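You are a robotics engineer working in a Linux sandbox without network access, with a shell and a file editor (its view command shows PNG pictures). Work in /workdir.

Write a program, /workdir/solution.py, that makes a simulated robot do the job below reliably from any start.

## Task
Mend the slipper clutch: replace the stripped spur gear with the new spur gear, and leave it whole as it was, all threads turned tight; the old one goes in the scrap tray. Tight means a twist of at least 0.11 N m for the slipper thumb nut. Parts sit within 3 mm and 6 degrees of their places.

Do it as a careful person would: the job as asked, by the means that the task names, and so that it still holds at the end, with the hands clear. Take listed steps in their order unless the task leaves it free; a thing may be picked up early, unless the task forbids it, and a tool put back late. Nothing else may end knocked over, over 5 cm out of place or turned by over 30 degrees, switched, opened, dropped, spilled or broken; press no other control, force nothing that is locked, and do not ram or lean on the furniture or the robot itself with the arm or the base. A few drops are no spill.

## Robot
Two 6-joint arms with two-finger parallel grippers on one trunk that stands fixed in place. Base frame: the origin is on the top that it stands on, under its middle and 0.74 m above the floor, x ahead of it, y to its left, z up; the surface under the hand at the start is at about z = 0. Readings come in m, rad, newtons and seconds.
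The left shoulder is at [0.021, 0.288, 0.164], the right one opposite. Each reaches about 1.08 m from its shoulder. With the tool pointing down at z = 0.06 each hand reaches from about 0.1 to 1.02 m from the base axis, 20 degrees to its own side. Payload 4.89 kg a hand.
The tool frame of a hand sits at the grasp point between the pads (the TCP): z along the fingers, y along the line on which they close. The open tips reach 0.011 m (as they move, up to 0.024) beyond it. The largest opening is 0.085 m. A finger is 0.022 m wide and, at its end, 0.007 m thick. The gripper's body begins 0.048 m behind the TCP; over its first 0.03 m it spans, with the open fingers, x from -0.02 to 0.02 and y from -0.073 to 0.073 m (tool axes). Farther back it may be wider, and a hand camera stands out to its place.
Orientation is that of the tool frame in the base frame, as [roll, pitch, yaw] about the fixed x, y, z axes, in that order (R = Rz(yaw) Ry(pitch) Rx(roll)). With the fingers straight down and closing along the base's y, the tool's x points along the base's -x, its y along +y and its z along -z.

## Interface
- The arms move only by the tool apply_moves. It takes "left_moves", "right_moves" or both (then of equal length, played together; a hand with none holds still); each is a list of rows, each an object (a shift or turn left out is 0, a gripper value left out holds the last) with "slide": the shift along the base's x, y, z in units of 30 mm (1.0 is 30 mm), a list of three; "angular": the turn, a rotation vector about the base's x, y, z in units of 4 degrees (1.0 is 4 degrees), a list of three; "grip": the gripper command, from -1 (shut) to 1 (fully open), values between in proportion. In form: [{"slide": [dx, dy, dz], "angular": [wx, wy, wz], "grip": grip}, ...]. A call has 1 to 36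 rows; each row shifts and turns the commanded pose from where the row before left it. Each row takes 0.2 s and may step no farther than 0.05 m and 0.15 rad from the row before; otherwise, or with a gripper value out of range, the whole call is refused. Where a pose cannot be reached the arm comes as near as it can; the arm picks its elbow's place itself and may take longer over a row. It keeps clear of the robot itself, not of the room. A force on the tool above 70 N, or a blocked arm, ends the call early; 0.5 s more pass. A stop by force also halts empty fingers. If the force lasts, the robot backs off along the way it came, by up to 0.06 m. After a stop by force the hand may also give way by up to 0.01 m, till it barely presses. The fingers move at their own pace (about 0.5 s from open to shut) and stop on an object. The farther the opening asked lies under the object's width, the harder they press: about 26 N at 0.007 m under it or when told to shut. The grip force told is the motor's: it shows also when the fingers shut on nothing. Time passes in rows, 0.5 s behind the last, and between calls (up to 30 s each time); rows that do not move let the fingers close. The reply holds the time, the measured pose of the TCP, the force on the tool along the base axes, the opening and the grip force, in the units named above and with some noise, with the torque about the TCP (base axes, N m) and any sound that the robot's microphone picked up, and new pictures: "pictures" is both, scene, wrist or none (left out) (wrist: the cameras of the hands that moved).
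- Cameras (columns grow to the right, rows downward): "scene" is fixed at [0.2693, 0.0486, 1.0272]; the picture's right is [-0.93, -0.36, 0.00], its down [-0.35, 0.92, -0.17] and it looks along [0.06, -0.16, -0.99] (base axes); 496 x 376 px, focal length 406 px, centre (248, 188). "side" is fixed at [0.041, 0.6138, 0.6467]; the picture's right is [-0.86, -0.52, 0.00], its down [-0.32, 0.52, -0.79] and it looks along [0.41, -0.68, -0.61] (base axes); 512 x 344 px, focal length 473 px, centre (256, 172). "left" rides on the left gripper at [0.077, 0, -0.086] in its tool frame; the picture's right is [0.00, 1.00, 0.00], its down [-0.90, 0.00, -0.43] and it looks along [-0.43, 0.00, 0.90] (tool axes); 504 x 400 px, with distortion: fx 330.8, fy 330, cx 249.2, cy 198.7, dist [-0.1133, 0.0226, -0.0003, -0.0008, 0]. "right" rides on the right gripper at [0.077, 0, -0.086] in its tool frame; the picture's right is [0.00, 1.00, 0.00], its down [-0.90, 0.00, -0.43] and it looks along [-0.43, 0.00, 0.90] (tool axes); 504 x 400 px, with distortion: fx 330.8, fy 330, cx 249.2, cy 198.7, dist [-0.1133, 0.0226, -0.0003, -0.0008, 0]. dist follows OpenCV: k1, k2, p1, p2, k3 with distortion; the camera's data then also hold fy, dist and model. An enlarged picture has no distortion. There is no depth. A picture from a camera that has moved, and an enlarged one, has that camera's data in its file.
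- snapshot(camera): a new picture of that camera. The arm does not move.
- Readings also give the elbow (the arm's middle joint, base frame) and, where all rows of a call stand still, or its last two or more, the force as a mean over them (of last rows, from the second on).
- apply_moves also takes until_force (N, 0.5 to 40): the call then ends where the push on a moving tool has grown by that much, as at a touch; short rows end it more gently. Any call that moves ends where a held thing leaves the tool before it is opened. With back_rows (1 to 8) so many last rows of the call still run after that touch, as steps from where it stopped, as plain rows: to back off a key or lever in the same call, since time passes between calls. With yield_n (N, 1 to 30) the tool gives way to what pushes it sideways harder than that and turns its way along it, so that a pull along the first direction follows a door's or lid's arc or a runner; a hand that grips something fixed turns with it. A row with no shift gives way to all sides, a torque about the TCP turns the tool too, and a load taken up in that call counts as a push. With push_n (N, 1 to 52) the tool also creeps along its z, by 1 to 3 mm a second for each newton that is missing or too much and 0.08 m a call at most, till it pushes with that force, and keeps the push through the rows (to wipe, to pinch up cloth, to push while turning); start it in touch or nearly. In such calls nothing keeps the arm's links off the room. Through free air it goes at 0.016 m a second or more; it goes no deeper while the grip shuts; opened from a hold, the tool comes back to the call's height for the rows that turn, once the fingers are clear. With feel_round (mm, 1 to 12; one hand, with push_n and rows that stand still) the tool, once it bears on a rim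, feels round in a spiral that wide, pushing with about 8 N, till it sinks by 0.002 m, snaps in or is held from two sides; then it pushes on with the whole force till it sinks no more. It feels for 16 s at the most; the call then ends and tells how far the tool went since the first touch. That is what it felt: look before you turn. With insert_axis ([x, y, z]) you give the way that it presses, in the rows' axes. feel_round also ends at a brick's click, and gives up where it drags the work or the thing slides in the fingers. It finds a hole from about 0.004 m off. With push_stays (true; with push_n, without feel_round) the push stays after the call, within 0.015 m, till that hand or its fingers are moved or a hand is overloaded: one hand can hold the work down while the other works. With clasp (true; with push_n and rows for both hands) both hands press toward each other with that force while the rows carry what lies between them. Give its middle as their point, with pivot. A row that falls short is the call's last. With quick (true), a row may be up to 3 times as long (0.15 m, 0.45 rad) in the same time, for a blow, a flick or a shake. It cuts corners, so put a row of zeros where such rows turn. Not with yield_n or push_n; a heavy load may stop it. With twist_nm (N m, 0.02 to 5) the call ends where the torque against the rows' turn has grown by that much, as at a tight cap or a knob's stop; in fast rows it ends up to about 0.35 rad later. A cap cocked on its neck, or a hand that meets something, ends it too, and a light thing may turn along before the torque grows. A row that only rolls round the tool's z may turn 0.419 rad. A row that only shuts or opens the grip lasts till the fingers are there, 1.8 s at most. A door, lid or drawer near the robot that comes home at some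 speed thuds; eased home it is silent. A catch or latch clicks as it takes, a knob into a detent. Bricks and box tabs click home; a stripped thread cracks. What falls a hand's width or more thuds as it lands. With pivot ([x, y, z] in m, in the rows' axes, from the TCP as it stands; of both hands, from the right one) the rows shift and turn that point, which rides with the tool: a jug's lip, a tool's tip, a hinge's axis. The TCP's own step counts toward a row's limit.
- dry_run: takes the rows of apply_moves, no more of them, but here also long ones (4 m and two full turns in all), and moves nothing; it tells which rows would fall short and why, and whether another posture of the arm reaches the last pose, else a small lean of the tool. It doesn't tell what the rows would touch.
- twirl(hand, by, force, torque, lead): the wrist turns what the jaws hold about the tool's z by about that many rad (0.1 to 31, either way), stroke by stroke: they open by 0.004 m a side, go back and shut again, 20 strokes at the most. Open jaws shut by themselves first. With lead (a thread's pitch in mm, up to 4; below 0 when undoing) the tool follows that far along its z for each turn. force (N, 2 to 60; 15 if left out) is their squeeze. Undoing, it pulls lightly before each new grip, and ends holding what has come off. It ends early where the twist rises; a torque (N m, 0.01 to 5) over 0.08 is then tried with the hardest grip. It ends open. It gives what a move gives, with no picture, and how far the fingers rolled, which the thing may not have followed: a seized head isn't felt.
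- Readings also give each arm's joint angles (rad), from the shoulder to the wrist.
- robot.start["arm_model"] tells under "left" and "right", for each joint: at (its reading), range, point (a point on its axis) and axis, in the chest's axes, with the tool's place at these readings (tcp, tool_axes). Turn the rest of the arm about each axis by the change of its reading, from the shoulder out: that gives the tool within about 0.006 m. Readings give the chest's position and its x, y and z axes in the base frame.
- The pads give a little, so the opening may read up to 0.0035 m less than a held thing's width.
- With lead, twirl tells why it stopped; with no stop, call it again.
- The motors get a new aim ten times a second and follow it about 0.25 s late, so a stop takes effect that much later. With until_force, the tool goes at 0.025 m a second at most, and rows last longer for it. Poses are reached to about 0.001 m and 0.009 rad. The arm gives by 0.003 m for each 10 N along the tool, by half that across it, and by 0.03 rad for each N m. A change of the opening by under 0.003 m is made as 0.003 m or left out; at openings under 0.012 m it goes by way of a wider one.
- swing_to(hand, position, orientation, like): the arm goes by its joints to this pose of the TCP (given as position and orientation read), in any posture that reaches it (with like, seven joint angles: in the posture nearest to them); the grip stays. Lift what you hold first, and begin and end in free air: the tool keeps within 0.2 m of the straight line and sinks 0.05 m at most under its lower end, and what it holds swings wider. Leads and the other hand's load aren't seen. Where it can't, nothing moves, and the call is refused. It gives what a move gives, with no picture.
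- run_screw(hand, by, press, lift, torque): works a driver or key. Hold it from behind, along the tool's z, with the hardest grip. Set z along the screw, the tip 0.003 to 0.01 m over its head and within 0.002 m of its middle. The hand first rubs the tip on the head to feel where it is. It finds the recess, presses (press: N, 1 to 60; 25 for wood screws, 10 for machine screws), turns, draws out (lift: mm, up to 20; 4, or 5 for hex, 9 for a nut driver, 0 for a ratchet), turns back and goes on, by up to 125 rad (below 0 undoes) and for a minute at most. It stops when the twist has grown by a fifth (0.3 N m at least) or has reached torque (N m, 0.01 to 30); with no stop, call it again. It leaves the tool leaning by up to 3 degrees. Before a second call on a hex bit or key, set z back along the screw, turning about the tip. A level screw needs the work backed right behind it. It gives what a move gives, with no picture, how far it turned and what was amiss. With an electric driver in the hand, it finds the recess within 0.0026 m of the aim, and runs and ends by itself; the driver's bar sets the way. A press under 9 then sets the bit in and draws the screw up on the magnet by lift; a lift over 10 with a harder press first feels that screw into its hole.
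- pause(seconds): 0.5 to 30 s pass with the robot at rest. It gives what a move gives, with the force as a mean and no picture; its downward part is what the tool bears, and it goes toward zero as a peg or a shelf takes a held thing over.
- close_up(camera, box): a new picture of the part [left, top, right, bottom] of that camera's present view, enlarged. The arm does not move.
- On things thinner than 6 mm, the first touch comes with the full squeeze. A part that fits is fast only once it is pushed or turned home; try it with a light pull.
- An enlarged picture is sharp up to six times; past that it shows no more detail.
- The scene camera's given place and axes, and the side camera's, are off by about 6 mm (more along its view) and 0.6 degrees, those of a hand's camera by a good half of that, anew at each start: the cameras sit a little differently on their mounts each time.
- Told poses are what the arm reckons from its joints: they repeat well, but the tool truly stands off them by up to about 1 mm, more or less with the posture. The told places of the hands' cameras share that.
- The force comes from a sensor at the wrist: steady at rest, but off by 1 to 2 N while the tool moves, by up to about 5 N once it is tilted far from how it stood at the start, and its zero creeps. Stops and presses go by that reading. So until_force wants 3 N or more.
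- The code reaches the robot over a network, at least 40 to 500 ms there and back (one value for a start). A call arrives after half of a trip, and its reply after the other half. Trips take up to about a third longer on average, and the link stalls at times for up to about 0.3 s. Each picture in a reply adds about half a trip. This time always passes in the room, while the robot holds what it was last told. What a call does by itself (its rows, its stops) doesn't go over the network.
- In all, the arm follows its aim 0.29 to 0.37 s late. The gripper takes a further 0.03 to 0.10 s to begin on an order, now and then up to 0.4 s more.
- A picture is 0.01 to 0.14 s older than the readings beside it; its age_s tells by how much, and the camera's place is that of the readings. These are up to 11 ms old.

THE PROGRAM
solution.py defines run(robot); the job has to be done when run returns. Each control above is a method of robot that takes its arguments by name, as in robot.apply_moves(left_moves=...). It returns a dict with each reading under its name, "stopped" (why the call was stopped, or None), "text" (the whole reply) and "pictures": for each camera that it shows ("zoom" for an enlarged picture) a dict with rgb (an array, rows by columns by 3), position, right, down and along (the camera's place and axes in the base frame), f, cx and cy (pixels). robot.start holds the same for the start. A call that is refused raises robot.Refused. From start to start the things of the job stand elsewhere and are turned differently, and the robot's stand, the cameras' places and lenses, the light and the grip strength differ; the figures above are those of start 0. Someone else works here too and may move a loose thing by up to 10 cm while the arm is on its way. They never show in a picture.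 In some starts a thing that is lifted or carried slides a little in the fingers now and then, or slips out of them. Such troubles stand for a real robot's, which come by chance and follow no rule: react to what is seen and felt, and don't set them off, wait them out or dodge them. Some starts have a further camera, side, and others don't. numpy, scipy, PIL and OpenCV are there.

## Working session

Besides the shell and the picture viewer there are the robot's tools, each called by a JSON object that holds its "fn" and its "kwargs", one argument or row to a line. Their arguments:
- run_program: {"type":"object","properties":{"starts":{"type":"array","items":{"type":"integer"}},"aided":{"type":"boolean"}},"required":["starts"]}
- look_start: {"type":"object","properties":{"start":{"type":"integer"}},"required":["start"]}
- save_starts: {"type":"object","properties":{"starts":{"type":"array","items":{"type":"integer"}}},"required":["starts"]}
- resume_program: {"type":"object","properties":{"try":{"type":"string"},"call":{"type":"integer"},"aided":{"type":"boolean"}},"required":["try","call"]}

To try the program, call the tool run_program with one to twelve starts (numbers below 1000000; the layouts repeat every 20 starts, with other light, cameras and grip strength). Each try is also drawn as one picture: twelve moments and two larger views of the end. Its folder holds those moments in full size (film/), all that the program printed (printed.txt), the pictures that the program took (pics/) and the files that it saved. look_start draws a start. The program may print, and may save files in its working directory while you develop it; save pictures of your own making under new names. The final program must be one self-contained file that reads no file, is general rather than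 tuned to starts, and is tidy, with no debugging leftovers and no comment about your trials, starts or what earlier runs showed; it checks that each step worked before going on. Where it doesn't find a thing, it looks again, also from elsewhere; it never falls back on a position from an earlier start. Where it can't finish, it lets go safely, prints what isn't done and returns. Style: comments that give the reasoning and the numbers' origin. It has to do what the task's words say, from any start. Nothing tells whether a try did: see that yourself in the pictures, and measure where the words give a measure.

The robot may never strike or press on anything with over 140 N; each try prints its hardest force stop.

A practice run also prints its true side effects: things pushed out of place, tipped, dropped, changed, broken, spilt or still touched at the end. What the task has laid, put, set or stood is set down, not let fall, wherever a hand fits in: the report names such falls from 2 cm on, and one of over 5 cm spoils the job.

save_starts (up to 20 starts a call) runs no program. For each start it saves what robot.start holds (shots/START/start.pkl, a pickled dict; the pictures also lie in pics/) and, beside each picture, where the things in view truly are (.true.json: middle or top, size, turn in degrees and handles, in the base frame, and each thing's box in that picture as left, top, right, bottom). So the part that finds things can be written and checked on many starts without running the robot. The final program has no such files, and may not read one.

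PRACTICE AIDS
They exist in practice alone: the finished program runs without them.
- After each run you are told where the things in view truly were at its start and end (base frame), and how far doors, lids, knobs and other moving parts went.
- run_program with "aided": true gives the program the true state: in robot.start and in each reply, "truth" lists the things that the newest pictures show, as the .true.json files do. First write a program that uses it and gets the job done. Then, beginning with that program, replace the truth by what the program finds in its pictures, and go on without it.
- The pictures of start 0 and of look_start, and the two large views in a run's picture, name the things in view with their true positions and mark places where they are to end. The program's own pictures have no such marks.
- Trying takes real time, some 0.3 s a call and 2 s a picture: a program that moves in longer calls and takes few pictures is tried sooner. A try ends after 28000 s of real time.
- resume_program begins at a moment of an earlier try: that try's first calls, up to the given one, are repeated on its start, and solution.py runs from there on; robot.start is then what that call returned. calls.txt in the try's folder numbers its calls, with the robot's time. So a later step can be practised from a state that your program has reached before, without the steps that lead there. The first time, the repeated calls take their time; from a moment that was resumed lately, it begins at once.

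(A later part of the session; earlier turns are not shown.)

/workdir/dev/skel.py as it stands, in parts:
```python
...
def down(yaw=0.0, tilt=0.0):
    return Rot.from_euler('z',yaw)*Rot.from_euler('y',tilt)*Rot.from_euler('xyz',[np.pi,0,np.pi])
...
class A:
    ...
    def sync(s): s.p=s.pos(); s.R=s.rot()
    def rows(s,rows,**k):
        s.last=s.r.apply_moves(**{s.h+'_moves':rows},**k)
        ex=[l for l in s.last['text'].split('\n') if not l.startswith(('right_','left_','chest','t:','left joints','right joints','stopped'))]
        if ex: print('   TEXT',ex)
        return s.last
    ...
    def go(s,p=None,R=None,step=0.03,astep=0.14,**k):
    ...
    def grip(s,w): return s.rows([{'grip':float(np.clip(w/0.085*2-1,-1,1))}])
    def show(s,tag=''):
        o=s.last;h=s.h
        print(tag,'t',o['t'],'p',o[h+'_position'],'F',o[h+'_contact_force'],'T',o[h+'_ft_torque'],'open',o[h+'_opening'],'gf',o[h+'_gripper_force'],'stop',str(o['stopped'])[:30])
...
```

{"fn": "run_program", "kwargs": {
  "starts": [3,4,5,18],
  "aided": true
}}

```text
start 3: the program crashed; ended at 432 s after 225 calls; force stops 0; side effects: spur old was dropped, not set down; picture: runs/009_start3/film.png
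truly, at the start (base frame, m): new spur gear middle [0.212, 0.067, 0.02], turned -90.0 degrees; slipper plate middle [0.212, -0.068, 0.093], turned -90.0 degrees; slipper thumb nut middle [0.212, -0.068, 0.119], turned -90.0 degrees; stripped spur gear middle [0.212, -0.068, 0.085], turned -90.0 degrees; scrap tray top [0.212, -0.228, 0.013], turned -90.0 degrees; leaflet middle [0.469, -0.166, 0.133], turned -97.0 degrees
truly, at the end (base frame, m): new spur gear middle [0.212, -0.067, 0.085], turned -81.0 degrees; slipper plate middle [0.212, -0.068, 0.113], turned -90.0 degrees; slipper spring middle [0.224, 0.13, 0.016], turned -90.0 degrees; slipper thumb nut middle [0.274, 0.033, 0.016], turned -92.0 degrees; stripped spur gear middle [0.212, -0.228, 0.016], turned 0.0 degrees; scrap tray top [0.212, -0.228, 0.013], turned -90.0 degrees; clamped gearbox middle [0.204, -0.072, 0.065], turned -90.0 degrees; repair board middle [0.212, -0.068, 0.012], turned -90.0 degrees; leaflet middle [0.469, -0.166, 0.133], turned -97.0 degrees; scrap tray middle [0.212, -0.228, 0.018], turned -90.0 degrees
 ['head pan, tilt: [-0.101, 1.105]']
   TEXT ['head pan, tilt: [-0.101, 1.105]']
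   TEXT ['head pan, tilt: [-0.101, 1.105]']
   TEXT ['head pan, tilt: [-0.101, 1.105]']
   TEXT ['head pan, tilt: [-0.101, 1.105]']
   TEXT ['head pan, tilt: [-0.101, 1.105]']
  inhand held plate [ 0.2 -0.2 19.4] tilt 0 open 0.0319
   TEXT ['head pan, tilt: [-0.101, 1.105]']
  inhand carry plate [ 0.3 -0.3 20.1] tilt 0 open 0.0319
   TEXT ['head pan, tilt: [-0.101, 1.105]']
  inhand carry plate [ 0.9  0.5 20.7] tilt 0 open 0.0319
   TEXT ['head pan, tilt: [-0.101, 1.105]']
  inhand stack plate [ 0.8  0.5 19.7] tilt 0 open 0.0319
   TEXT ['head pan, tilt: [-0.101, 1.105]']
   TEXT ['head pan, tilt: [-0.101, 1.105]']
   TEXT ['head pan, tilt: [-0.101, 1.105]']
   TEXT ['head pan, tilt: [-0.101, 1.105]']
  inhand above plate [ 0.1 -0.2 19.7] tilt 0 open 0.0319
   TEXT ['head pan, tilt: [-0.101, 1.105]']
insert plate 0.0203 t 420.5 p [0.2124, -0.0683, 0.1333] F [0.4, -0.3, 0.8] T [0.05, 0.07, 0.0] open 0.0319 gf 22.7 stop stopped in row 21 (left hand):
  inhand in plate [ 0.3 -0.4 20.3] tilt 0 open 0.0319
   TEXT ['head pan, tilt: [-0.101, 1.105]']
   TEXT ['head pan, tilt: [-0.101, 1.105]']
  inhand done plate [-0.3 -0.  51.7] tilt 0 open 0.042
   TEXT ['head pan, tilt: [-0.101, 1.105]']
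   TEXT ['head pan, tilt: [-0.101, 1.105]']
   TEXT ['head pan, tilt: [-0.101, 1.105]']
   TEXT ['head pan, tilt: [-0.101, 1.105]']
Traceback (most recent call last):
  File "solution.py", line 54, in run
    try: job(robot,LOG)
         ~~~^^^^^^^^^^^
  File "solution.py", line 148, in job
    if not pick(n,R): return
           ~~~~^^^^^
  File "solution.py", line 124, in pick
    a.go([*P[:2],zg+0.035]); look('hover',n)
                             ~~~~^^^^^^^^^^^
  File "solution.py", line 68, in look
    o=robot.snapshot(camera='left'); upd(o); c=o['pictures']['left']; z=None
                                     ~~~^^^
  File "solution.py", line 62, in upd
    if n in T and np.linalg.norm(np.array(T[n]['centre'])-t['centre'])>0.004 and n!=NAMES.get(held[0]): print('MOVED',o['t'],n,T[n]['centre'],t['centre'],t['yaw'],t['tilt'],'hand',a.pos())
                                                                                                                      ~^^^^^
KeyError: 't'

start 4: the program crashed; ended at 428 s after 276 calls; force stops 0; side effects: spur nut is still touched; picture: runs/009_start4/film.png
truly, at the start (base frame, m): new spur gear middle [0.162, 0.117, 0.02], turned -90.0 degrees; slipper plate middle [0.162, -0.018, 0.093], turned -90.0 degrees; slipper thumb nut middle [0.162, -0.018, 0.119], turned -90.0 degrees; stripped spur gear middle [0.162, -0.018, 0.085], turned -90.0 degrees; scrap tray top [0.162, -0.178, 0.013], turned -90.0 degrees; leaflet middle [0.435, 0.084, 0.133], turned -103.0 degrees; clamped gearbox middle [0.154, -0.022, 0.065], turned -90.0 degrees
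truly, at the end (base frame, m): new spur gear middle [0.162, -0.018, 0.085], turned -86.0 degrees; slipper plate middle [0.161, -0.017, 0.094], turned -74.0 degrees; slipper spring middle [0.161, -0.018, 0.105], turned -90.0 degrees; slipper thumb nut middle [0.161, -0.018, 0.134], turned -64.0 degrees; stripped spur gear middle [0.162, -0.177, 0.016], turned -8.0 degrees; scrap tray top [0.162, -0.177, 0.013], turned -90.0 degrees; clamped gearbox middle [0.154, -0.022, 0.065], turned -90.0 degrees; repair board middle [0.162, -0.018, 0.012], turned -90.0 degrees; scrap tray middle [0.162, -0.177, 0.018], turned -90.0 degrees; leaflet middle [0.435, 0.084, 0.133], turned -103.0 degrees
 0.0] open 0.0508 gf 42.8 stop stopped in row 12 (left hand):
  inhand in new [ 0.4  0.1 14.5] tilt 1 open 0.0508
  inhand done new [-1.  -0.2 80.5] tilt 0 open 0.0616
  inhand held plate [-0.4  0.2 19.6] tilt 0 open 0.0308
  inhand carry plate [-0.1  0.4 20.2] tilt 0 open 0.0308
  inhand carry plate [-0.6  0.6 20.2] tilt 0 open 0.0308
  inhand stack plate [-0.6  0.4 20.5] tilt 0 open 0.0308
  inhand above plate [-1.1 -0.  20.4] tilt 0 open 0.0308
insert plate 0.0201 t 376.7 p [0.1619, -0.0177, 0.1331] F [0.4, 0.1, 0.4] T [-0.01, 0.06, 0.0] open 0.0308 gf 42.3 stop stopped in row 19 (left hand):
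  inhand in plate [-0.3 -0.  20.1] tilt 0 open 0.0308
  inhand done plate [-1.   0.5 51.8] tilt 0 open 0.0421
  inhand held spring [ 0.4  0.3 17.9] tilt 0 open 0.0136
  inhand carry spring [ 0.7  0.1 18.4] tilt 0 open 0.0136
  inhand carry spring [ 0.2  0.3 17.8] tilt 0 open 0.0136
  inhand stack spring [ 0.2  0.3 18.1] tilt 0 open 0.0136
  inhand above spring [ 0.  -0.  18.4] tilt 0 open 0.0136
insert spring 0.0198 t 404.8 p [0.1618, -0.0179, 0.1428] F [0.1, -0.4, 0.4] T [0.02, 0.01, 0.0] open 0.0136 gf 43.2 stop stopped in row 12 (left hand):
  inhand in spring [-0.2  0.3 17.8] tilt 0 open 0.0136
  inhand done spring [ 0.1  0.3 39.6] tilt 0 open 0.0244
  inhand held nut [-0.1  0.3 18.3] tilt 0 open 0.0239
  inhand carry nut [-0.4  0.3 17.3] tilt 0 open 0.0239
  inhand carry nut [-0.2 -0.3 17.2] tilt 0 open 0.0239
  inhand stack nut [-0.3 -0.2 17.3] tilt 0 open 0.0239
Traceback (most recent call last):
  File "solution.py", line 54, in run
    try: job(robot,LOG)
         ~~~^^^^^^^^^^^
  File "solution.py", line 153, in job
    a.go(S+(0.126+off)*U); a.fine(a.p); look('above',n)
                                        ~~~~^^^^^^^^^^^
  File "solution.py", line 68, in look
    o=robot.snapshot(camera='left'); upd(o); c=o['pictures']['left']; z=None
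                                     ~~~^^^
  File "solution.py", line 62, in upd
    if n in T and np.linalg.norm(np.array(T[n]['centre'])-t['centre'])>0.004 and n!=NAMES.get(held[0]): print('MOVED',o['t'],n,T[n]['centre'],t['centre'],t['yaw'],t['tilt'],'hand',a.pos())
                                                                                                                      ~^^^^^
KeyError: 't'

start 5: the program ran to its end; ended at 736 s after 401 calls; force stops 0; side effects: none; picture: runs/009_start5/film.png
truly, at the start (base frame, m): new spur gear middle [0.162, 0.217, 0.02], turned -90.0 degrees; slipper plate middle [0.162, 0.082, 0.093], turned -90.0 degrees; slipper thumb nut middle [0.162, 0.082, 0.119], turned -90.0 degrees; stripped spur gear middle [0.162, 0.082, 0.085], turned -90.0 degrees; scrap tray top [0.162, -0.078, 0.013], turned -90.0 degrees; leaflet middle [0.451, 0.085, 0.133], turned -86.0 degrees; clamped gearbox middle [0.154, 0.078, 0.065], turned -90.0 degrees; scrap tray middle [0.162, -0.078, 0.018], turned -90.0 degrees; repair board middle [0.162, 0.082, 0.012], turned -90.0 degrees
truly, at the end (base frame, m): new spur gear middle [0.162, 0.217, 0.02], turned -90.0 degrees; slipper plate middle [0.115, 0.239, 0.014], turned -90.0 degrees; slipper spring middle [0.222, 0.266, 0.016], turned -91.0 degrees; slipper thumb nut middle [0.161, 0.082, 0.119], turned 89.0 degrees; stripped spur gear middle [0.162, -0.078, 0.016], turned 0.0 degrees; scrap tray top [0.162, -0.078, 0.013], turned -90.0 degrees; clamped gearbox middle [0.153, 0.078, 0.065], turned -90.0 degrees; repair board middle [0.162, 0.082, 0.012], turned -90.0 degrees; scrap tray middle [0.162, -0.078, 0.018], turned -90.0 degrees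; leaflet middle [0.451, 0.085, 0.133], turned -86.0 degrees
 [ -1.   -0.2 148.6] tilt 0 open 0.0
  inhand dropped spring [ -1.   -0.2 148.6] tilt 0 open 0.0
DROP spring [0.222, 0.266, 0.016] [0.06  0.184 0.016] 0 -91.0
   TEXT ['stops so far: 2']
   TEXT ['stops so far: 2']
   TEXT ['stops so far: 2']
   TEXT ['stops so far: 2']
   TEXT ["left hand out of reach, approached as far as the arm can: row 1 (row 1: the arm would meet the robot's body; short by 0.004 m and 0.0 rad)", 'stops so far: 2']
SHORT [0.222 0.266 0.034] [0.222  0.2656 0.0558]
   TEXT ['stops so far: 2']
  inhand held spring [ 0.3 -0.  39.7] tilt 0 open 0.0
   TEXT ['stops so far: 2']
  inhand carry spring [  0.8   0.5 149. ] tilt 0 open 0.0
  inhand dropped spring [  0.8   0.5 149. ] tilt 0 open 0.0
DROP spring [0.222, 0.266, 0.016] [0.06  0.184 0.016] 0 -91.0
   TEXT ['stops so far: 2']
   TEXT ['stops so far: 2']
   TEXT ['stops so far: 2']
   TEXT ['stops so far: 2']
insert spring 0.0227 t 544.4 p [0.1622, 0.0817, 0.1457] F [-0.1, 0.2, 0.6] T [-0.07, -0.05, -0.01] open 0.0 gf 23.5 stop stopped in row 9 (left hand): 
   TEXT ['stops so far: 2']
   TEXT ['stops so far: 2']
   TEXT ['stops so far: 2']
   TEXT ['stops so far: 2']
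   TEXT ['stops so far: 2']
   TEXT ['stops so far: 2']
   TEXT ['stops so far: 2']
   TEXT ['stops so far: 2']
  inhand held nut [-0.4 -0.  18.6] tilt 0 open 0.0241
   TEXT ['stops so far: 2']
  inhand carry nut [-0.4 -0.7 18.8] tilt 0 open 0.0241
   TEXT ['stops so far: 2']
  inhand carry nut [-0.   0.4 18.4] tilt 0 open 0.0241
   TEXT ['stops so far: 2']
  inhand stack nut [-0.4  0.3 19. ] tilt 0 open 0.0241
   TEXT ['stops so far: 2']
  inhand above nut [-0.1 -0.  18.7] tilt 0 open 0.0241
   TEXT ['stops so far: 2']
insert nut 0.0043 t 572.6 p [0.1611, 0.0826, 0.1421] F [-3.1, 1.7, 0.9] T [0.01, -0.06, 0.0] open 0.0241 gf 28.3 stop stopped in row 11 (left hand):
  inhand in nut [-0.6 -0.1 18.1] tilt 0 open 0.0241
twirl 17.628 t 635.2 p [0.1615, 0.0818, 0.1396] F [-0.6, 0.1, 0.2] T [-0.02, -0.1, 0.0] open 0.0357 gf 0.0 stop None
  inhand tw nut [-0.2  0.  18.6] tilt 0 open 0.0357
twirl 15.708 t 696.8 p [0.1615, 0.0817, 0.1364] F [-0.2, 0.2, 0.2] T [-0.03, -0.03, 0.01] open 0.0357 gf 0.0 stop None
  inhand tw nut [-0.3  0.1 17.4] tilt 0 open 0.0357
twirl 4.625 t 732.9 p [0.1614, 0.0821, 0.1352] F [-0.2, 0.4, -0.1] T [-0.04, -0.04, 0.0] open 0.0365 gf 0.1 stop the twist at the wrist rose to
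  inhand tw nut [-0.2 -0.3 16.2] tilt 0 open 0.0365
   TEXT ['stops so far: 2']
  inhand end nut [-1.5 -0.5 81. ] tilt 0 open 0.0365

start 18: the program ran to its end; ended at 596 s after 290 calls; force stops 0; side effects: none; picture: runs/009_start18/film.png
truly, at the start (base frame, m): new spur gear middle [0.312, 0.067, 0.02], turned -90.0 degrees; slipper plate middle [0.312, -0.068, 0.093], turned -90.0 degrees; slipper thumb nut middle [0.312, -0.068, 0.119], turned -90.0 degrees; stripped spur gear middle [0.312, -0.068, 0.085], turned -90.0 degrees; scrap tray top [0.312, -0.228, 0.013], turned -90.0 degrees; leaflet middle [0.592, -0.091, 0.133], turned -97.0 degrees; clamped gearbox middle [0.304, -0.072, 0.065], turned -90.0 degrees; scrap tray middle [0.312, -0.228, 0.018], turned -90.0 degrees; repair board middle [0.312, -0.068, 0.012], turned -90.0 degrees
truly, at the end (base frame, m): new spur gear middle [0.311, -0.067, 0.085], turned -87.0 degrees; slipper plate middle [0.311, -0.067, 0.093], turned -90.0 degrees; slipper spring middle [0.311, -0.067, 0.105], turned -64.0 degrees; slipper thumb nut middle [0.311, -0.067, 0.119], turned 83.0 degrees; stripped spur gear middle [0.312, -0.228, 0.016], turned 0.0 degrees; scrap tray top [0.312, -0.228, 0.013], turned -90.0 degrees; clamped gearbox middle [0.303, -0.071, 0.065], turned -90.0 degrees; repair board middle [0.312, -0.068, 0.012], turned -90.0 degrees; scrap tray middle [0.312, -0.228, 0.018], turned -90.0 degrees; leaflet middle [0.592, -0.091, 0.133], turned -97.0 degrees
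6] tilt 0 open 0.0508
  inhand above new [ 0.2  0.1 14.2] tilt 0 open 0.0508
insert new -0.0004 t 342.9 p [0.3119, -0.0687, 0.099] F [0.5, -0.1, 0.7] T [0.02, 0.05, 0.02] open 0.0508 gf 32.6 stop stopped in row 12 (left hand):
  inhand in new [ 0.7  0.1 14. ] tilt 0 open 0.0508
  inhand done new [-0.   0.2 80. ] tilt 0 open 0.0608
  inhand held plate [-0.3  0.2 19.8] tilt 0 open 0.032
  inhand carry plate [-0.3  0.1 20.1] tilt 0 open 0.032
  inhand carry plate [-0.8  0.5 19.9] tilt 0 open 0.032
  inhand stack plate [ 0.   0.4 20.1] tilt 0 open 0.032
  inhand above plate [-0.2  0.1 20.3] tilt 0 open 0.032
insert plate 0.0005 t 376.1 p [0.3118, -0.0675, 0.1135] F [0.2, -0.1, 0.9] T [0.02, 0.01, 0.01] open 0.032 gf 32.7 stop stopped in row 4 (left hand): 
  inhand in plate [-0.4  0.2 19.5] tilt 0 open 0.032
  inhand done plate [ 0.7  0.7 71.2] tilt 0 open 0.042
  inhand held spring [ 0.5  0.2 17.8] tilt 0 open 0.0136
  inhand carry spring [ 1.2  0.7 18.3] tilt 0 open 0.0136
  inhand carry spring [ 0.5 -0.2 17.5] tilt 0 open 0.0136
  inhand stack spring [ 1.1 -0.5 17.5] tilt 0 open 0.0136
  inhand above spring [ 0.  -0.6 17.9] tilt 0 open 0.0136
insert spring -0.0001 t 409.3 p [0.3113, -0.068, 0.1229] F [0.7, -0.9, 0.8] T [0.12, 0.07, 0.0] open 0.0136 gf 32.7 stop stopped in row 30 (left hand):
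  inhand in spring [ 0.9  0.7 17.9] tilt 0 open 0.0136
  inhand done spring [ 0.5 -1.4 59.9] tilt 0 open 0.0244
  inhand held nut [ 0.   0.4 17.8] tilt 1 open 0.0232
  inhand carry nut [ 0.8  0.6 17.5] tilt 1 open 0.0232
  inhand carry nut [ 1.   0.  17.7] tilt 1 open 0.0232
  inhand stack nut [ 0.7 -0.1 17.7] tilt 1 open 0.0232
  inhand above nut [ 1.  -0.2 17.7] tilt 1 open 0.0232
insert nut 0.0039 t 434.0 p [0.3114, -0.068, 0.1417] F [-2.7, -0.4, -0.1] T [-0.01, -0.13, 0.01] open 0.0232 gf 33.1 stop stopped in row 12 (left hand):
  inhand in nut [ 1.  -0.4 17.7] tilt 0 open 0.0232
twirl 17.628 t 497.7 p [0.3111, -0.0669, 0.1378] F [0.1, -0.2, -0.2] T [0.02, -0.01, -0.02] open 0.0352 gf 0.0 stop None
  inhand tw nut [ 1.3  0.6 16.8] tilt 0 open 0.0352
twirl 15.708 t 559.2 p [0.3118, -0.0673, 0.1356] F [-0.1, -0.2, 0.2] T [0.05, -0.03, -0.01] open 0.0352 gf 0.1 stop None
  inhand tw nut [-0.6  0.1 16.6] tilt 0 open 0.0352
twirl 4.381 t 593.5 p [0.3116, -0.0669, 0.1352] F [-0.7, -1.1, -0.3] T [0.18, -0.1, -0.01] open 0.0352 gf 0.0 stop the twist at the wrist rose to
  inhand tw nut [ 0.1 -0.4 16.2] tilt 0 open 0.0352
  inhand end nut [-0.2  0.5 81.1] tilt 0 open 0.0352
```

```bash
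cd /workdir; ls runs
```

```text
002_start0
003_start0
004_start0
005_start0
006_start0
007_start0
008_start0
009_start18
009_start3
009_start4
009_start5
```

```bash
cd /workdir; for s in 3 4 5 18; do echo == $s; grep -v -E "^   TEXT \['(head pan[^']*|stops so far: .)'\]|inhand|^(left|right|chest|t:)" runs/009_start$s/printed.txt | cut -c1-260 | head -32; done; echo; grep -E 'inhand.* old' runs/009_start3/printed.txt
```

```text
== 3
touchtop t 38.4 p [0.2123, -0.0685, 0.1498] F [0.3, -0.1, 0.2] T [0.03, 0.02, 0.04] open 0.0 gf 18.6 stop stopped in row 14 (left hand):
twirl -15.708 t 110.2 p [0.2117, -0.0679, 0.1402] F [0.2, -0.4, 0.0] T [0.06, 0.02, 0.0] open 0.0361 gf 0.0 stop None
twirl -12.566 t 174.1 p [0.2117, -0.0677, 0.1418] F [0.1, -0.6, -0.1] T [0.08, 0.0, 0.0] open 0.0361 gf 0.0 stop None
twirl -12.566 t 235.8 p [0.212, -0.0674, 0.1488] F [0.3, -0.6, 0.0] T [0.1, 0.04, 0.01] open 0.0241 gf 22.6 stop it has come off its thread and
set nut t 251.7 p [0.2744, 0.0321, 0.0362] F [0.5, -0.5, 0.6] T [0.06, 0.04, 0.01] open 0.0241 gf 23.1 stop stopped in row 13 (left hand):
set spring t 275.2 p [0.2727, 0.117, 0.0338] F [-0.2, -0.6, 0.7] T [0.07, -0.03, 0.01] open 0.0137 gf 22.9 stop stopped in row 14 (left hand):
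set plate t 300.3 p [0.1559, 0.1169, 0.0338] F [0.2, -0.3, 0.8] T [0.05, 0.02, 0.0] open 0.0319 gf 22.1 stop stopped in row 14 (left hand):
DRY 0 left hand would fall short: row 1 (row 1: the arm would meet the other arm; short by 0.012 m and 0.087 rad; no clear posture reaches the last pose from here; it does with the tool turned by [-0.262, 0.0, 0.0] rad about the base axes)
DRY -3.1315926535897933 every row is in reach
   TEXT ['left hand out of reach, approached as far as the arm can: row 2 (row 2: the arm would meet the other arm; short by 0.023 m and 0.0 rad)', 'head pan, tilt: [-0.101, 1.105]']
SHORT [ 0.212   -0.228    0.04439] [ 0.2125 -0.2274  0.1396]
SHORT [ 0.212   -0.228    0.02839] [ 0.2126 -0.2274  0.1396]
set old t 351.1 p [0.2126, -0.2274, 0.1396] F [0.4, -0.3, -0.2] T [0.05, 0.05, 0.02] open 0.0507 gf 22.7 stop None
   TEXT ['head pan, tilt: [-0.101, 1.105]', 'heard: thud']
   TEXT ['left hand out of reach, approached as far as the arm can: row 1 (row 1: the arm would meet the other arm; short by 0.022 m and 0.0 rad)', 'head pan, tilt: [-0.101, 1.105]']
SHORT [ 0.212 -0.228  0.075] [ 0.2125 -0.2274  0.1396]
insert new 0.0267 t 388.6 p [0.2116, -0.0683, 0.1261] F [0.4, -0.5, 0.5] T [0.08, 0.04, 0.0] open 0.0507 gf 21.6 stop stopped in row 22 (left hand):
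insert plate 0.0203 t 420.5 p [0.2124, -0.0683, 0.1333] F [0.4, -0.3, 0.8] T [0.05, 0.07, 0.0] open 0.0319 gf 22.7 stop stopped in row 21 (left hand):
Traceback (most recent call last):
  File "solution.py", line 54, in run
    try: job(robot,LOG)
         ~~~^^^^^^^^^^^
  File "solution.py", line 148, in job
    if not pick(n,R): return
           ~~~~^^^^^
  File "solution.py", line 124, in pick
    a.go([*P[:2],zg+0.035]); look('hover',n)
                             ~~~~^^^^^^^^^^^
== 4
touchtop t 34.4 p [0.1625, -0.0175, 0.1496] F [0.2, 0.1, 0.2] T [-0.01, 0.02, 0.01] open 0.0 gf 32.9 stop stopped in row 14 (left hand):
twirl -15.708 t 104.2 p [0.1617, -0.0178, 0.1404] F [-0.1, 0.1, -0.2] T [-0.02, 0.0, -0.01] open 0.0357 gf 0.1 stop None
twirl -15.708 t 180.9 p [0.1617, -0.0181, 0.1424] F [-0.1, 0.0, -0.4] T [-0.01, 0.0, -0.01] open 0.0357 gf 0.1 stop None
twirl -9.425 t 226.9 p [0.1618, -0.0176, 0.1485] F [-0.2, -0.5, -1.0] T [0.05, -0.03, 0.0] open 0.0239 gf 42.9 stop it has come off its thread and
set nut t 241.8 p [0.2244, 0.0822, 0.0359] F [-0.2, -0.4, 0.0] T [0.05, -0.05, 0.0] open 0.0239 gf 42.2 stop stopped in row 14 (left hand):
set spring t 263.2 p [0.2227, 0.1668, 0.0343] F [-0.1, 0.0, -0.2] T [-0.01, -0.03, 0.01] open 0.0136 gf 42.6 stop stopped in row 14 (left hand):
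set plate t 286.1 p [0.1062, 0.1666, 0.0333] F [0.0, -0.3, 0.3] T [0.0, -0.03, 0.0] open 0.0308 gf 39.5 stop stopped in row 15 (left hand):
DRY 0 every row is in reach
DRY -3.1315926535897933 every row is in reach
set old t 312.9 p [0.1621, -0.1771, 0.0328] F [0.0, -0.2, -0.1] T [0.02, -0.01, 0.0] open 0.0504 gf 41.3 stop stopped in row 15 (left hand):
insert new 0.0001 t 350.6 p [0.162, -0.0184, 0.0995] F [0.0, -0.8, 0.5] T [0.09, 0.0, 0.0] open 0.0508 gf 42.8 stop stopped in row 12 (left hand):
insert plate 0.0201 t 376.7 p [0.1619, -0.0177, 0.1331] F [0.4, 0.1, 0.4] T [-0.01, 0.06, 0.0] open 0.0308 gf 42.3 stop stopped in row 19 (left hand):
insert spring 0.0198 t 404.8 p [0.1618, -0.0179, 0.1428] F [0.1, -0.4, 0.4] T [0.02, 0.01, 0.0] open 0.0136 gf 43.2 stop stopped in row 12 (left hand):
Traceback (most recent call last):
  File "solution.py", line 54, in run
    try: job(robot,LOG)
         ~~~^^^^^^^^^^^
  File "solution.py", line 153, in job
    a.go(S+(0.126+off)*U); a.fine(a.p); look('above',n)
                                        ~~~~^^^^^^^^^^^
  File "solution.py", line 68, in look
    o=robot.snapshot(camera='left'); upd(o); c=o['pictures']['left']; z=None
                                     ~~~^^^
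  File "solution.py", line 62, in upd
    if n in T and np.linalg.norm(np.array(T[n]['centre'])-t['centre'])>0.004 and n!=NAMES.get(held[0]): print('MOVED',o['t'],n,T[n]['centre'],t['centre'],t['yaw'],t['tilt'],'hand',a.pos())
                                                                                                                      ~^^^^^
KeyError: 't'
== 5
touchtop t 43.3 p [0.1623, 0.0819, 0.1501] F [0.2, -0.1, 0.7] T [0.03, 0.03, 0.02] open 0.0 gf 15.7 stop stopped in row 15 (left hand):
twirl -15.882 t 113.8 p [0.1617, 0.0825, 0.1392] F [-0.3, -0.1, -0.2] T [0.01, -0.05, 0.01] open 0.0368 gf 0.2 stop None
twirl -15.708 t 189.8 p [0.1619, 0.0816, 0.1409] F [0.0, 0.1, -0.1] T [0.0, 0.0, 0.0] open 0.0357 gf 0.1 stop None
twirl -6.283 t 220.6 p [0.1618, 0.0819, 0.1462] F [-0.3, 0.0, -0.6] T [0.02, -0.05, -0.02] open 0.0241 gf 28.4 stop it has come off its thread and
set nut t 238.5 p [0.224, 0.1813, 0.0338] F [-0.2, -0.4, 0.8] T [0.03, -0.05, 0.02] open 0.0241 gf 28.6 stop stopped in row 16 (left hand):
   TEXT ["left hand out of reach, approached as far as the arm can: row 4 (row 4: the arm would meet the robot's body; short by 0.01 m and 0.0 rad)"]
SHORT [0.222 0.267 0.046] [0.2219 0.2668 0.0554]
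SHORT [0.222 0.267 0.03 ] [0.2217 0.2668 0.0552]
set spring t 267.3 p [0.2217, 0.2668, 0.0552] F [-0.4, -0.1, 0.2] T [0.02, -0.06, 0.01] open 0.0136 gf 28.6 stop None
   TEXT ["left hand out of reach, approached as far as the arm can: row 7 (row 7: the arm would meet the robot's body; short by 0.028 m and 0.0 rad)"]
SHORT [0.107 0.267 0.165] [0.1147 0.2393 0.1642]
   TEXT ["left hand out of reach, approached as far as the arm can: row 1 (row 1: the arm would meet the robot's body; short by 0.024 m and 0.0 rad)"]
SHORT [0.107 0.267 0.045] [0.1148 0.2393 0.1643]
SHORT [0.107 0.267 0.029] [0.1148 0.2393 0.1643]
set plate t 321.9 p [0.1148, 0.2393, 0.1643] F [-0.3, -0.1, -0.5] T [0.02, -0.04, 0.0] open 0.0319 gf 28.6 stop None
   TEXT ['heard: thud']
STOP 324.1 [0.1148 0.2393 0.1643] stopped in row 1 (left hand): the arm was blocked (arm near the robot's body); the commanded pose is now the measured one
STOP 325.8 [0.1148 0.2393 0.1643] stopped in row 1 (left hand): the arm was blocked (arm near the robot's body); the commanded pose is now the measured one
SHORT [0.1148 0.2393 0.165 ] [0.118  0.2382 0.1653]
SHORT [0.162 0.082 0.165] [0.1588 0.0836 0.1645]
DRY 0 every row is in reach
DRY -3.1315926535897933 every row is in reach
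set old t 352.7 p [0.1625, -0.0781, 0.033] F [0.2, 0.0, 1.0] T [-0.06, 0.02, 0.0] open 0.0508 gf 28.4 stop stopped in row 15 (left hand):
   TEXT ["left hand out of reach, approached as far as the arm can: row 2 (row 2: the arm would meet the robot's body; short by 0.018 m and 0.0 rad)", 'stops so far: 2']
SHORT [0.162   0.217   0.03439] [0.161  0.2168 0.0516]
DROP new [0.162, 0.217, 0.02] [0.    0.135 0.02 ] 0 -90.0
   TEXT ["left hand out of reach, approached as far as the arm can: row 2 (row 2: the arm would meet the robot's body; short by 0.018 m and 0.0 rad)", 'stops so far: 2']
SHORT [0.162   0.217   0.03439] [0.162  0.2172 0.0528]
DROP new [0.162, 0.217, 0.02] [0.    0.135 0.02 ] 0 -90.0
   TEXT ["left hand out of reach, approached as far as the arm can: row 2 (row 2: the arm would meet the robot's body; short by 0.018 m and 0.0 rad)", 'stops so far: 2']
SHORT [0.162   0.217   0.03439] [0.1617 0.2175 0.0524]
DROP new [0.162, 0.217, 0.02] [0.    0.135 0.02 ] 0 -90.0
== 18
touchtop t 36.3 p [0.312, -0.0683, 0.1493] F [0.4, -0.6, 0.6] T [0.06, 0.06, 0.01] open 0.0 gf 26.3 stop stopped in row 15 (left hand):
twirl -15.882 t 108.2 p [0.312, -0.0673, 0.14] F [-0.5, 0.3, -0.4] T [-0.03, -0.06, 0.0] open 0.036 gf 0.2 stop None
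twirl -15.708 t 183.5 p [0.3124, -0.0671, 0.1423] F [-0.2, -0.4, -0.3] T [0.09, -0.04, -0.01] open 0.036 gf 0.0 stop None
twirl -6.283 t 215.0 p [0.3122, -0.0677, 0.1475] F [-0.4, -0.1, -0.9] T [0.02, -0.06, -0.02] open 0.024 gf 32.7 stop it has come off its thread and
set nut t 230.8 p [0.3747, 0.0321, 0.0352] F [-0.2, 0.1, 0.6] T [-0.02, -0.04, 0.0] open 0.0232 gf 33.0 stop stopped in row 14 (left hand):
set spring t 253.1 p [0.3719, 0.117, 0.0335] F [-0.3, -0.6, 0.5] T [0.1, -0.06, 0.02] open 0.0136 gf 32.5 stop stopped in row 14 (left hand):
set plate t 277.0 p [0.2569, 0.1167, 0.0339] F [-0.1, -0.3, 0.4] T [0.03, -0.04, 0.0] open 0.032 gf 32.4 stop stopped in row 14 (left hand):
DRY 0 every row is in reach
DRY -3.1315926535897933 every row is in reach
set old t 304.7 p [0.3123, -0.2276, 0.0324] F [0.6, -0.1, 0.6] T [0.02, 0.06, 0.01] open 0.0508 gf 32.2 stop stopped in row 16 (left hand):
insert new -0.0004 t 342.9 p [0.3119, -0.0687, 0.099] F [0.5, -0.1, 0.7] T [0.02, 0.05, 0.02] open 0.0508 gf 32.6 stop stopped in row 12 (left hand):
insert plate 0.0005 t 376.1 p [0.3118, -0.0675, 0.1135] F [0.2, -0.1, 0.9] T [0.02, 0.01, 0.01] open 0.032 gf 32.7 stop stopped in row 4 (left hand): 
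insert spring -0.0001 t 409.3 p [0.3113, -0.068, 0.1229] F [0.7, -0.9, 0.8] T [0.12, 0.07, 0.0] open 0.0136 gf 32.7 stop stopped in row 30 (left hand):
insert nut 0.0039 t 434.0 p [0.3114, -0.068, 0.1417] F [-2.7, -0.4, -0.1] T [-0.01, -0.13, 0.01] open 0.0232 gf 33.1 stop stopped in row 12 (left hand):
twirl 17.628 t 497.7 p [0.3111, -0.0669, 0.1378] F [0.1, -0.2, -0.2] T [0.02, -0.01, -0.02] open 0.0352 gf 0.0 stop None
twirl 15.708 t 559.2 p [0.3118, -0.0673, 0.1356] F [-0.1, -0.2, 0.2] T [0.05, -0.03, -0.01] open 0.0352 gf 0.1 stop None
twirl 4.381 t 593.5 p [0.3116, -0.0669, 0.1352] F [-0.7, -1.1, -0.3] T [0.18, -0.1, -0.01] open 0.0352 gf 0.0 stop the twist at the wrist rose to

  inhand held old [-0.1 -0.3 16.7] tilt 1 open 0.0507
  inhand carry old [-0.4  0.  16.9] tilt 1 open 0.0507
  inhand carry old [ 0.   0.1 17.4] tilt 1 open 0.0507
  inhand low old [ 0.4  0.4 16.6] tilt 1 open 0.0507
  inhand put old [-1.000e-01 -5.000e-01  1.236e+02] tilt 0 open 0.056
```

View /workdir/runs/009_start5/film.png

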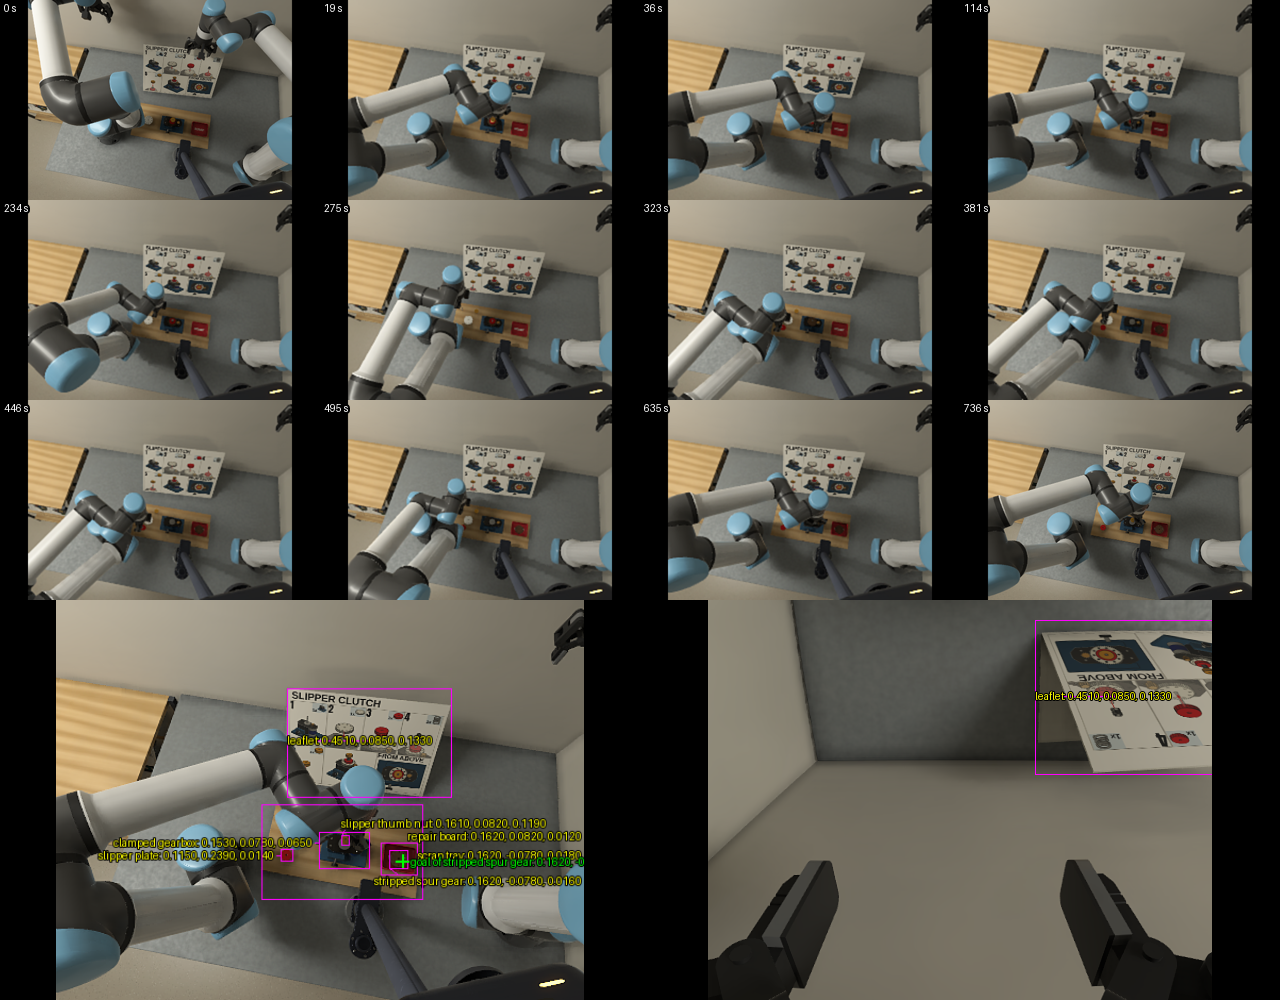

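```bash
cd /workdir; cat > dev/ds.py <<'EOF'
import pickle,glob,numpy as np
from PIL import Image, ImageDraw
def load(pat):
    out=[]
    for f in sorted(glob.glob(pat+'/log.pkl')):
        for i,e in enumerate(pickle.load(open(f,'rb'))):
            e['id']=f.split('/')[-2]+':%d'%i; out.append(e)
    return out
def sheet(ims,labels,cols,out,scale=1.0):
    w=int(max(i.shape[1] for i in ims)*scale);h=int(max(i.shape[0] for i in ims)*scale)
    W=Image.new('RGB',(w*cols,h*((len(ims)+cols-1)//cols)))
    for j,(im,l) in enumerate(zip(ims,labels)):
        im=Image.fromarray(im); im=im.resize((int(im.width*scale),int(im.height*scale)),Image.LANCZOS)
        ImageDraw.Draw(im).text((3,3),l,fill=(0,255,0)); W.paste(im,((j%cols)*w,(j//cols)*h))
    W.save(out)
EOF
python3 -c "
import sys; sys.path.insert(0,'dev')
from ds import *
D=load('runs/009*')
E=[e for e in D if e['tag']=='over']
sheet([e['full']['rgb'] for e in E],[e['id'] for e in E],4,'/tmp/a.png')
E=[e for e in D if e['zoom'] is not None and e['id'].startswith('009_start4') and e['tag'] in('cal','held','put','hover','stack','above','done','hub')][::1]
print(len(E))
sheet([e['zoom']['rgb'] for e in E],[e['id']+e['tag'] for e in E],8,'/tmp/b.png',0.5)
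"
```

```text
34
```

View /tmp/a.png

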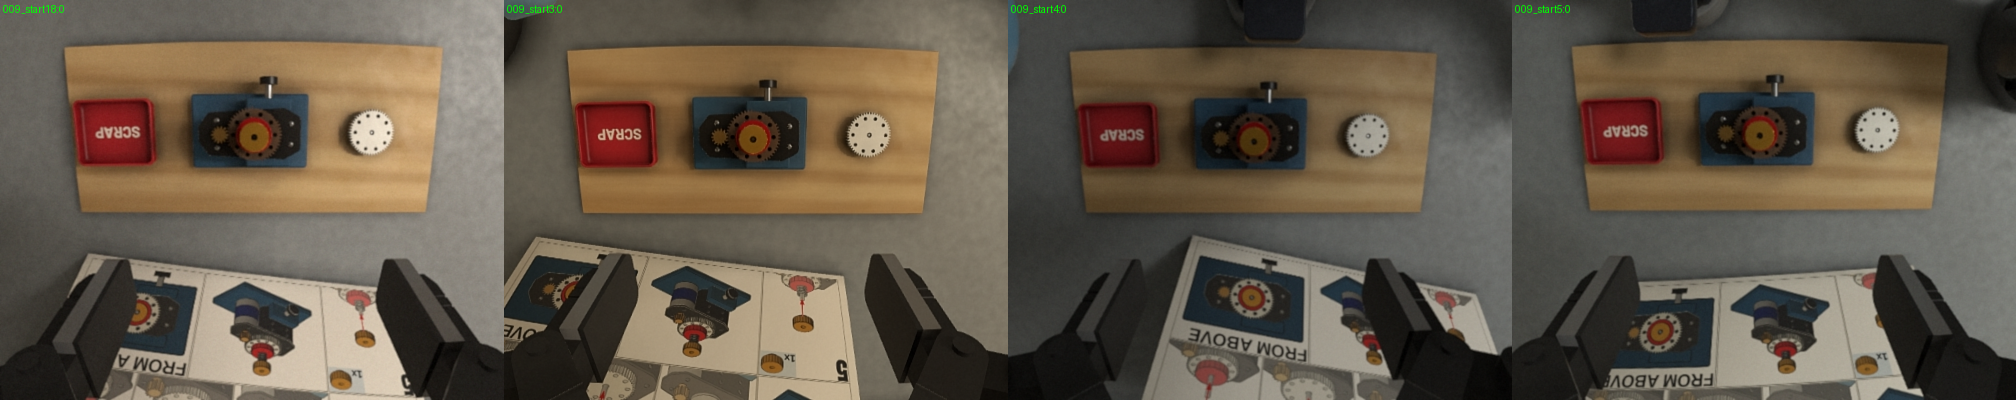

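View /tmp/b.png

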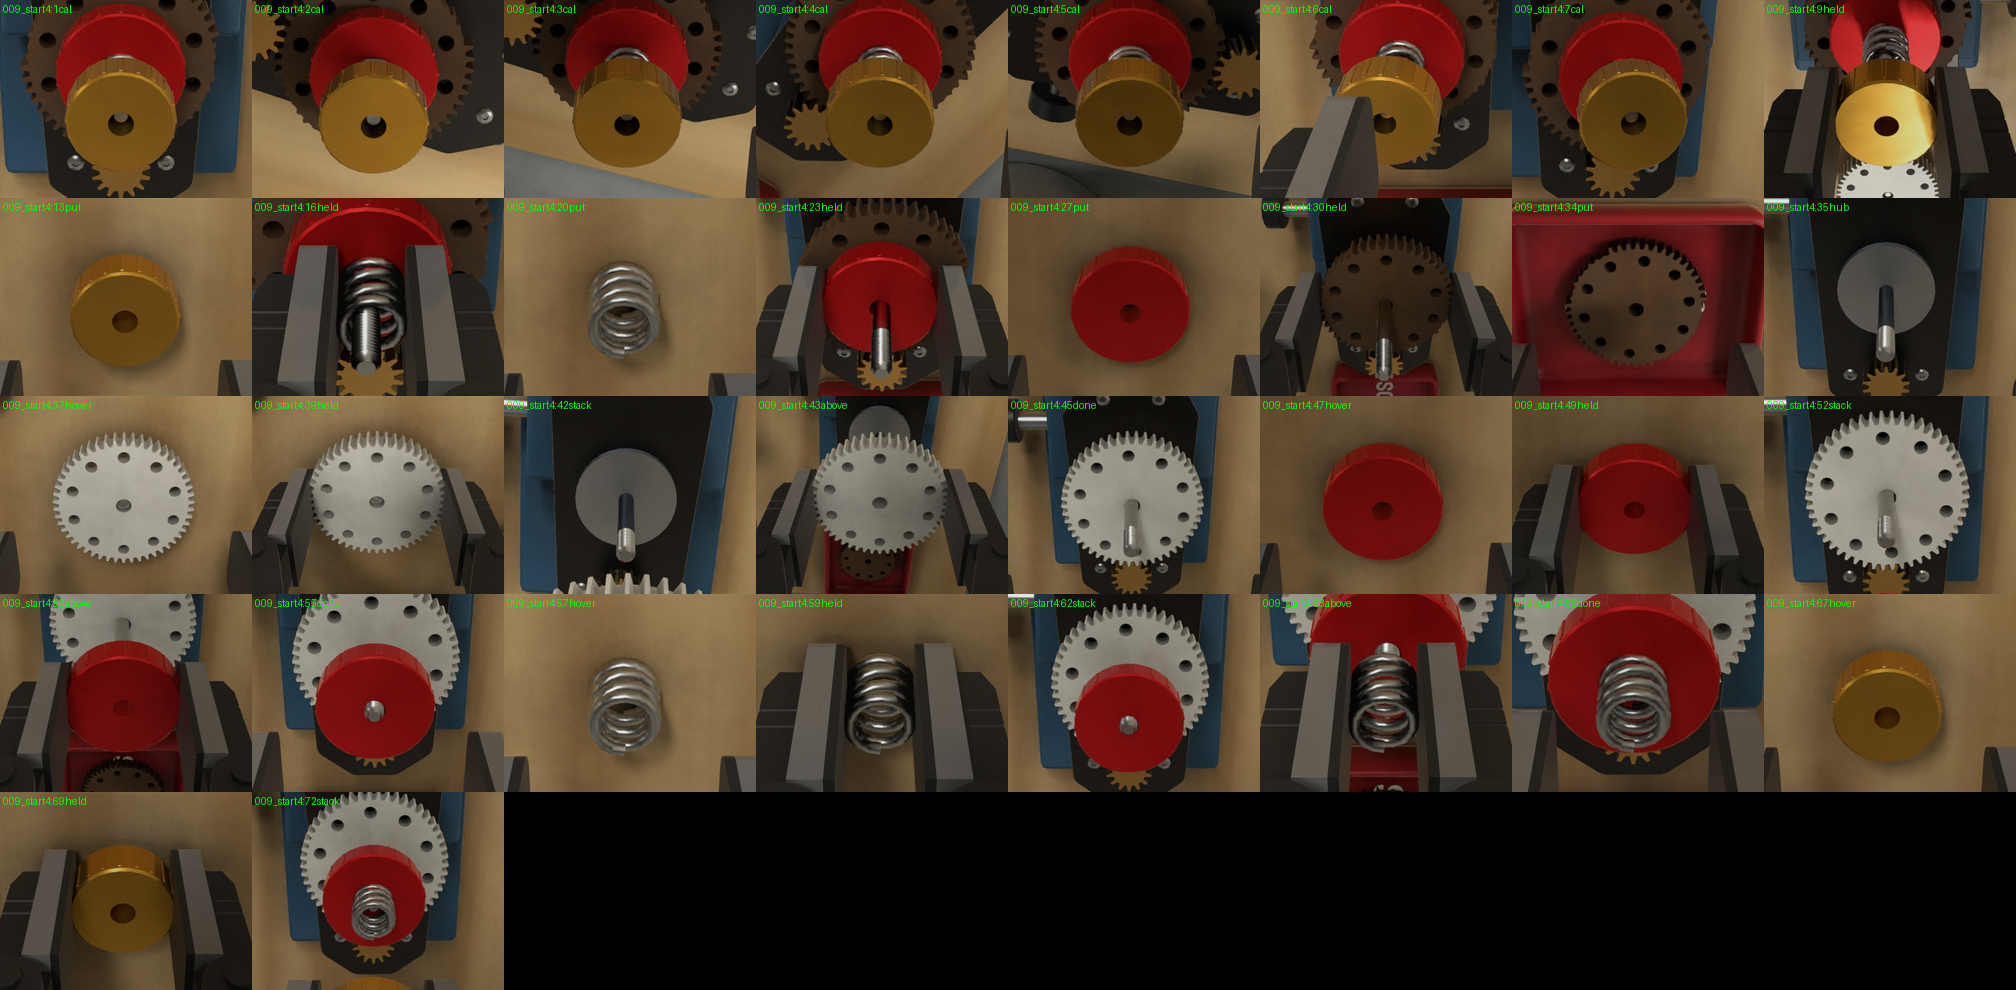

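```bash
cd /workdir; grep -n -E ' (388|420)\.' runs/009_start3/calls.txt; sed -n '1,/^NAMES/p' dev/skel.py | sed '$d' | sed "s/'stopped'))\]/'stopped','head pan','stops so far'))]/" > dev/base2.py; cat dev/base2.py > solution.py; cat >> solution.py <<'EOF'
def run(robot):
    a=A(robot,'left'); a.last=robot.pause(seconds=0.5); a.sync(); a.show('start')
    t=time.time()
    a.rows([{}]*3,push_n=5,feel_round=2); a.sync(); a.show('feel'); print(a.last['stopped'], [k for k in a.last if not k.startswith(('left','right'))])
    o=robot.snapshot(camera='left'); print([(t['name'],t['centre'],t['tilt']) for t in o['truth'] if 'centre' in t])
    a.grip(0.06); a.go(a.p*[1,1,0]+[0,0,0.165]); a.go([0.25,0.0,0.165],down(-0.8)); a.grip(0.04)
    yaws=[110,75,45,0,-45,-90,-135,-180,-215]
    print(yaws)
    for y in (0.32,0.27,0.217,0.17,0.1,-0.1,-0.17,-0.228,-0.28,-0.33):
        line='%6.3f '%y
        for x in (0.08,0.12,0.162,0.212,0.26,0.32):
            for yw in yaws:
                rows=[{'slide':list((np.array([x,y,0.165])-a.p)/0.03),'angular':[0,0,(np.radians(yw)+0.8)/np.radians(4)]},{'slide':[0,0,-0.132/0.03]}]
                o=robot.dry_run(left_moves=rows); line+='o' if 'every row' in o['text'] else '.'
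            line+=' '
        print(line)
    print({k:v for k,v in o.items()})
EOF
```

```text
176:176 388.6 s apply_moves
177:177 388.8 s snapshot
212:212 420.5 s apply_moves
213:213 420.7 s snapshot
```

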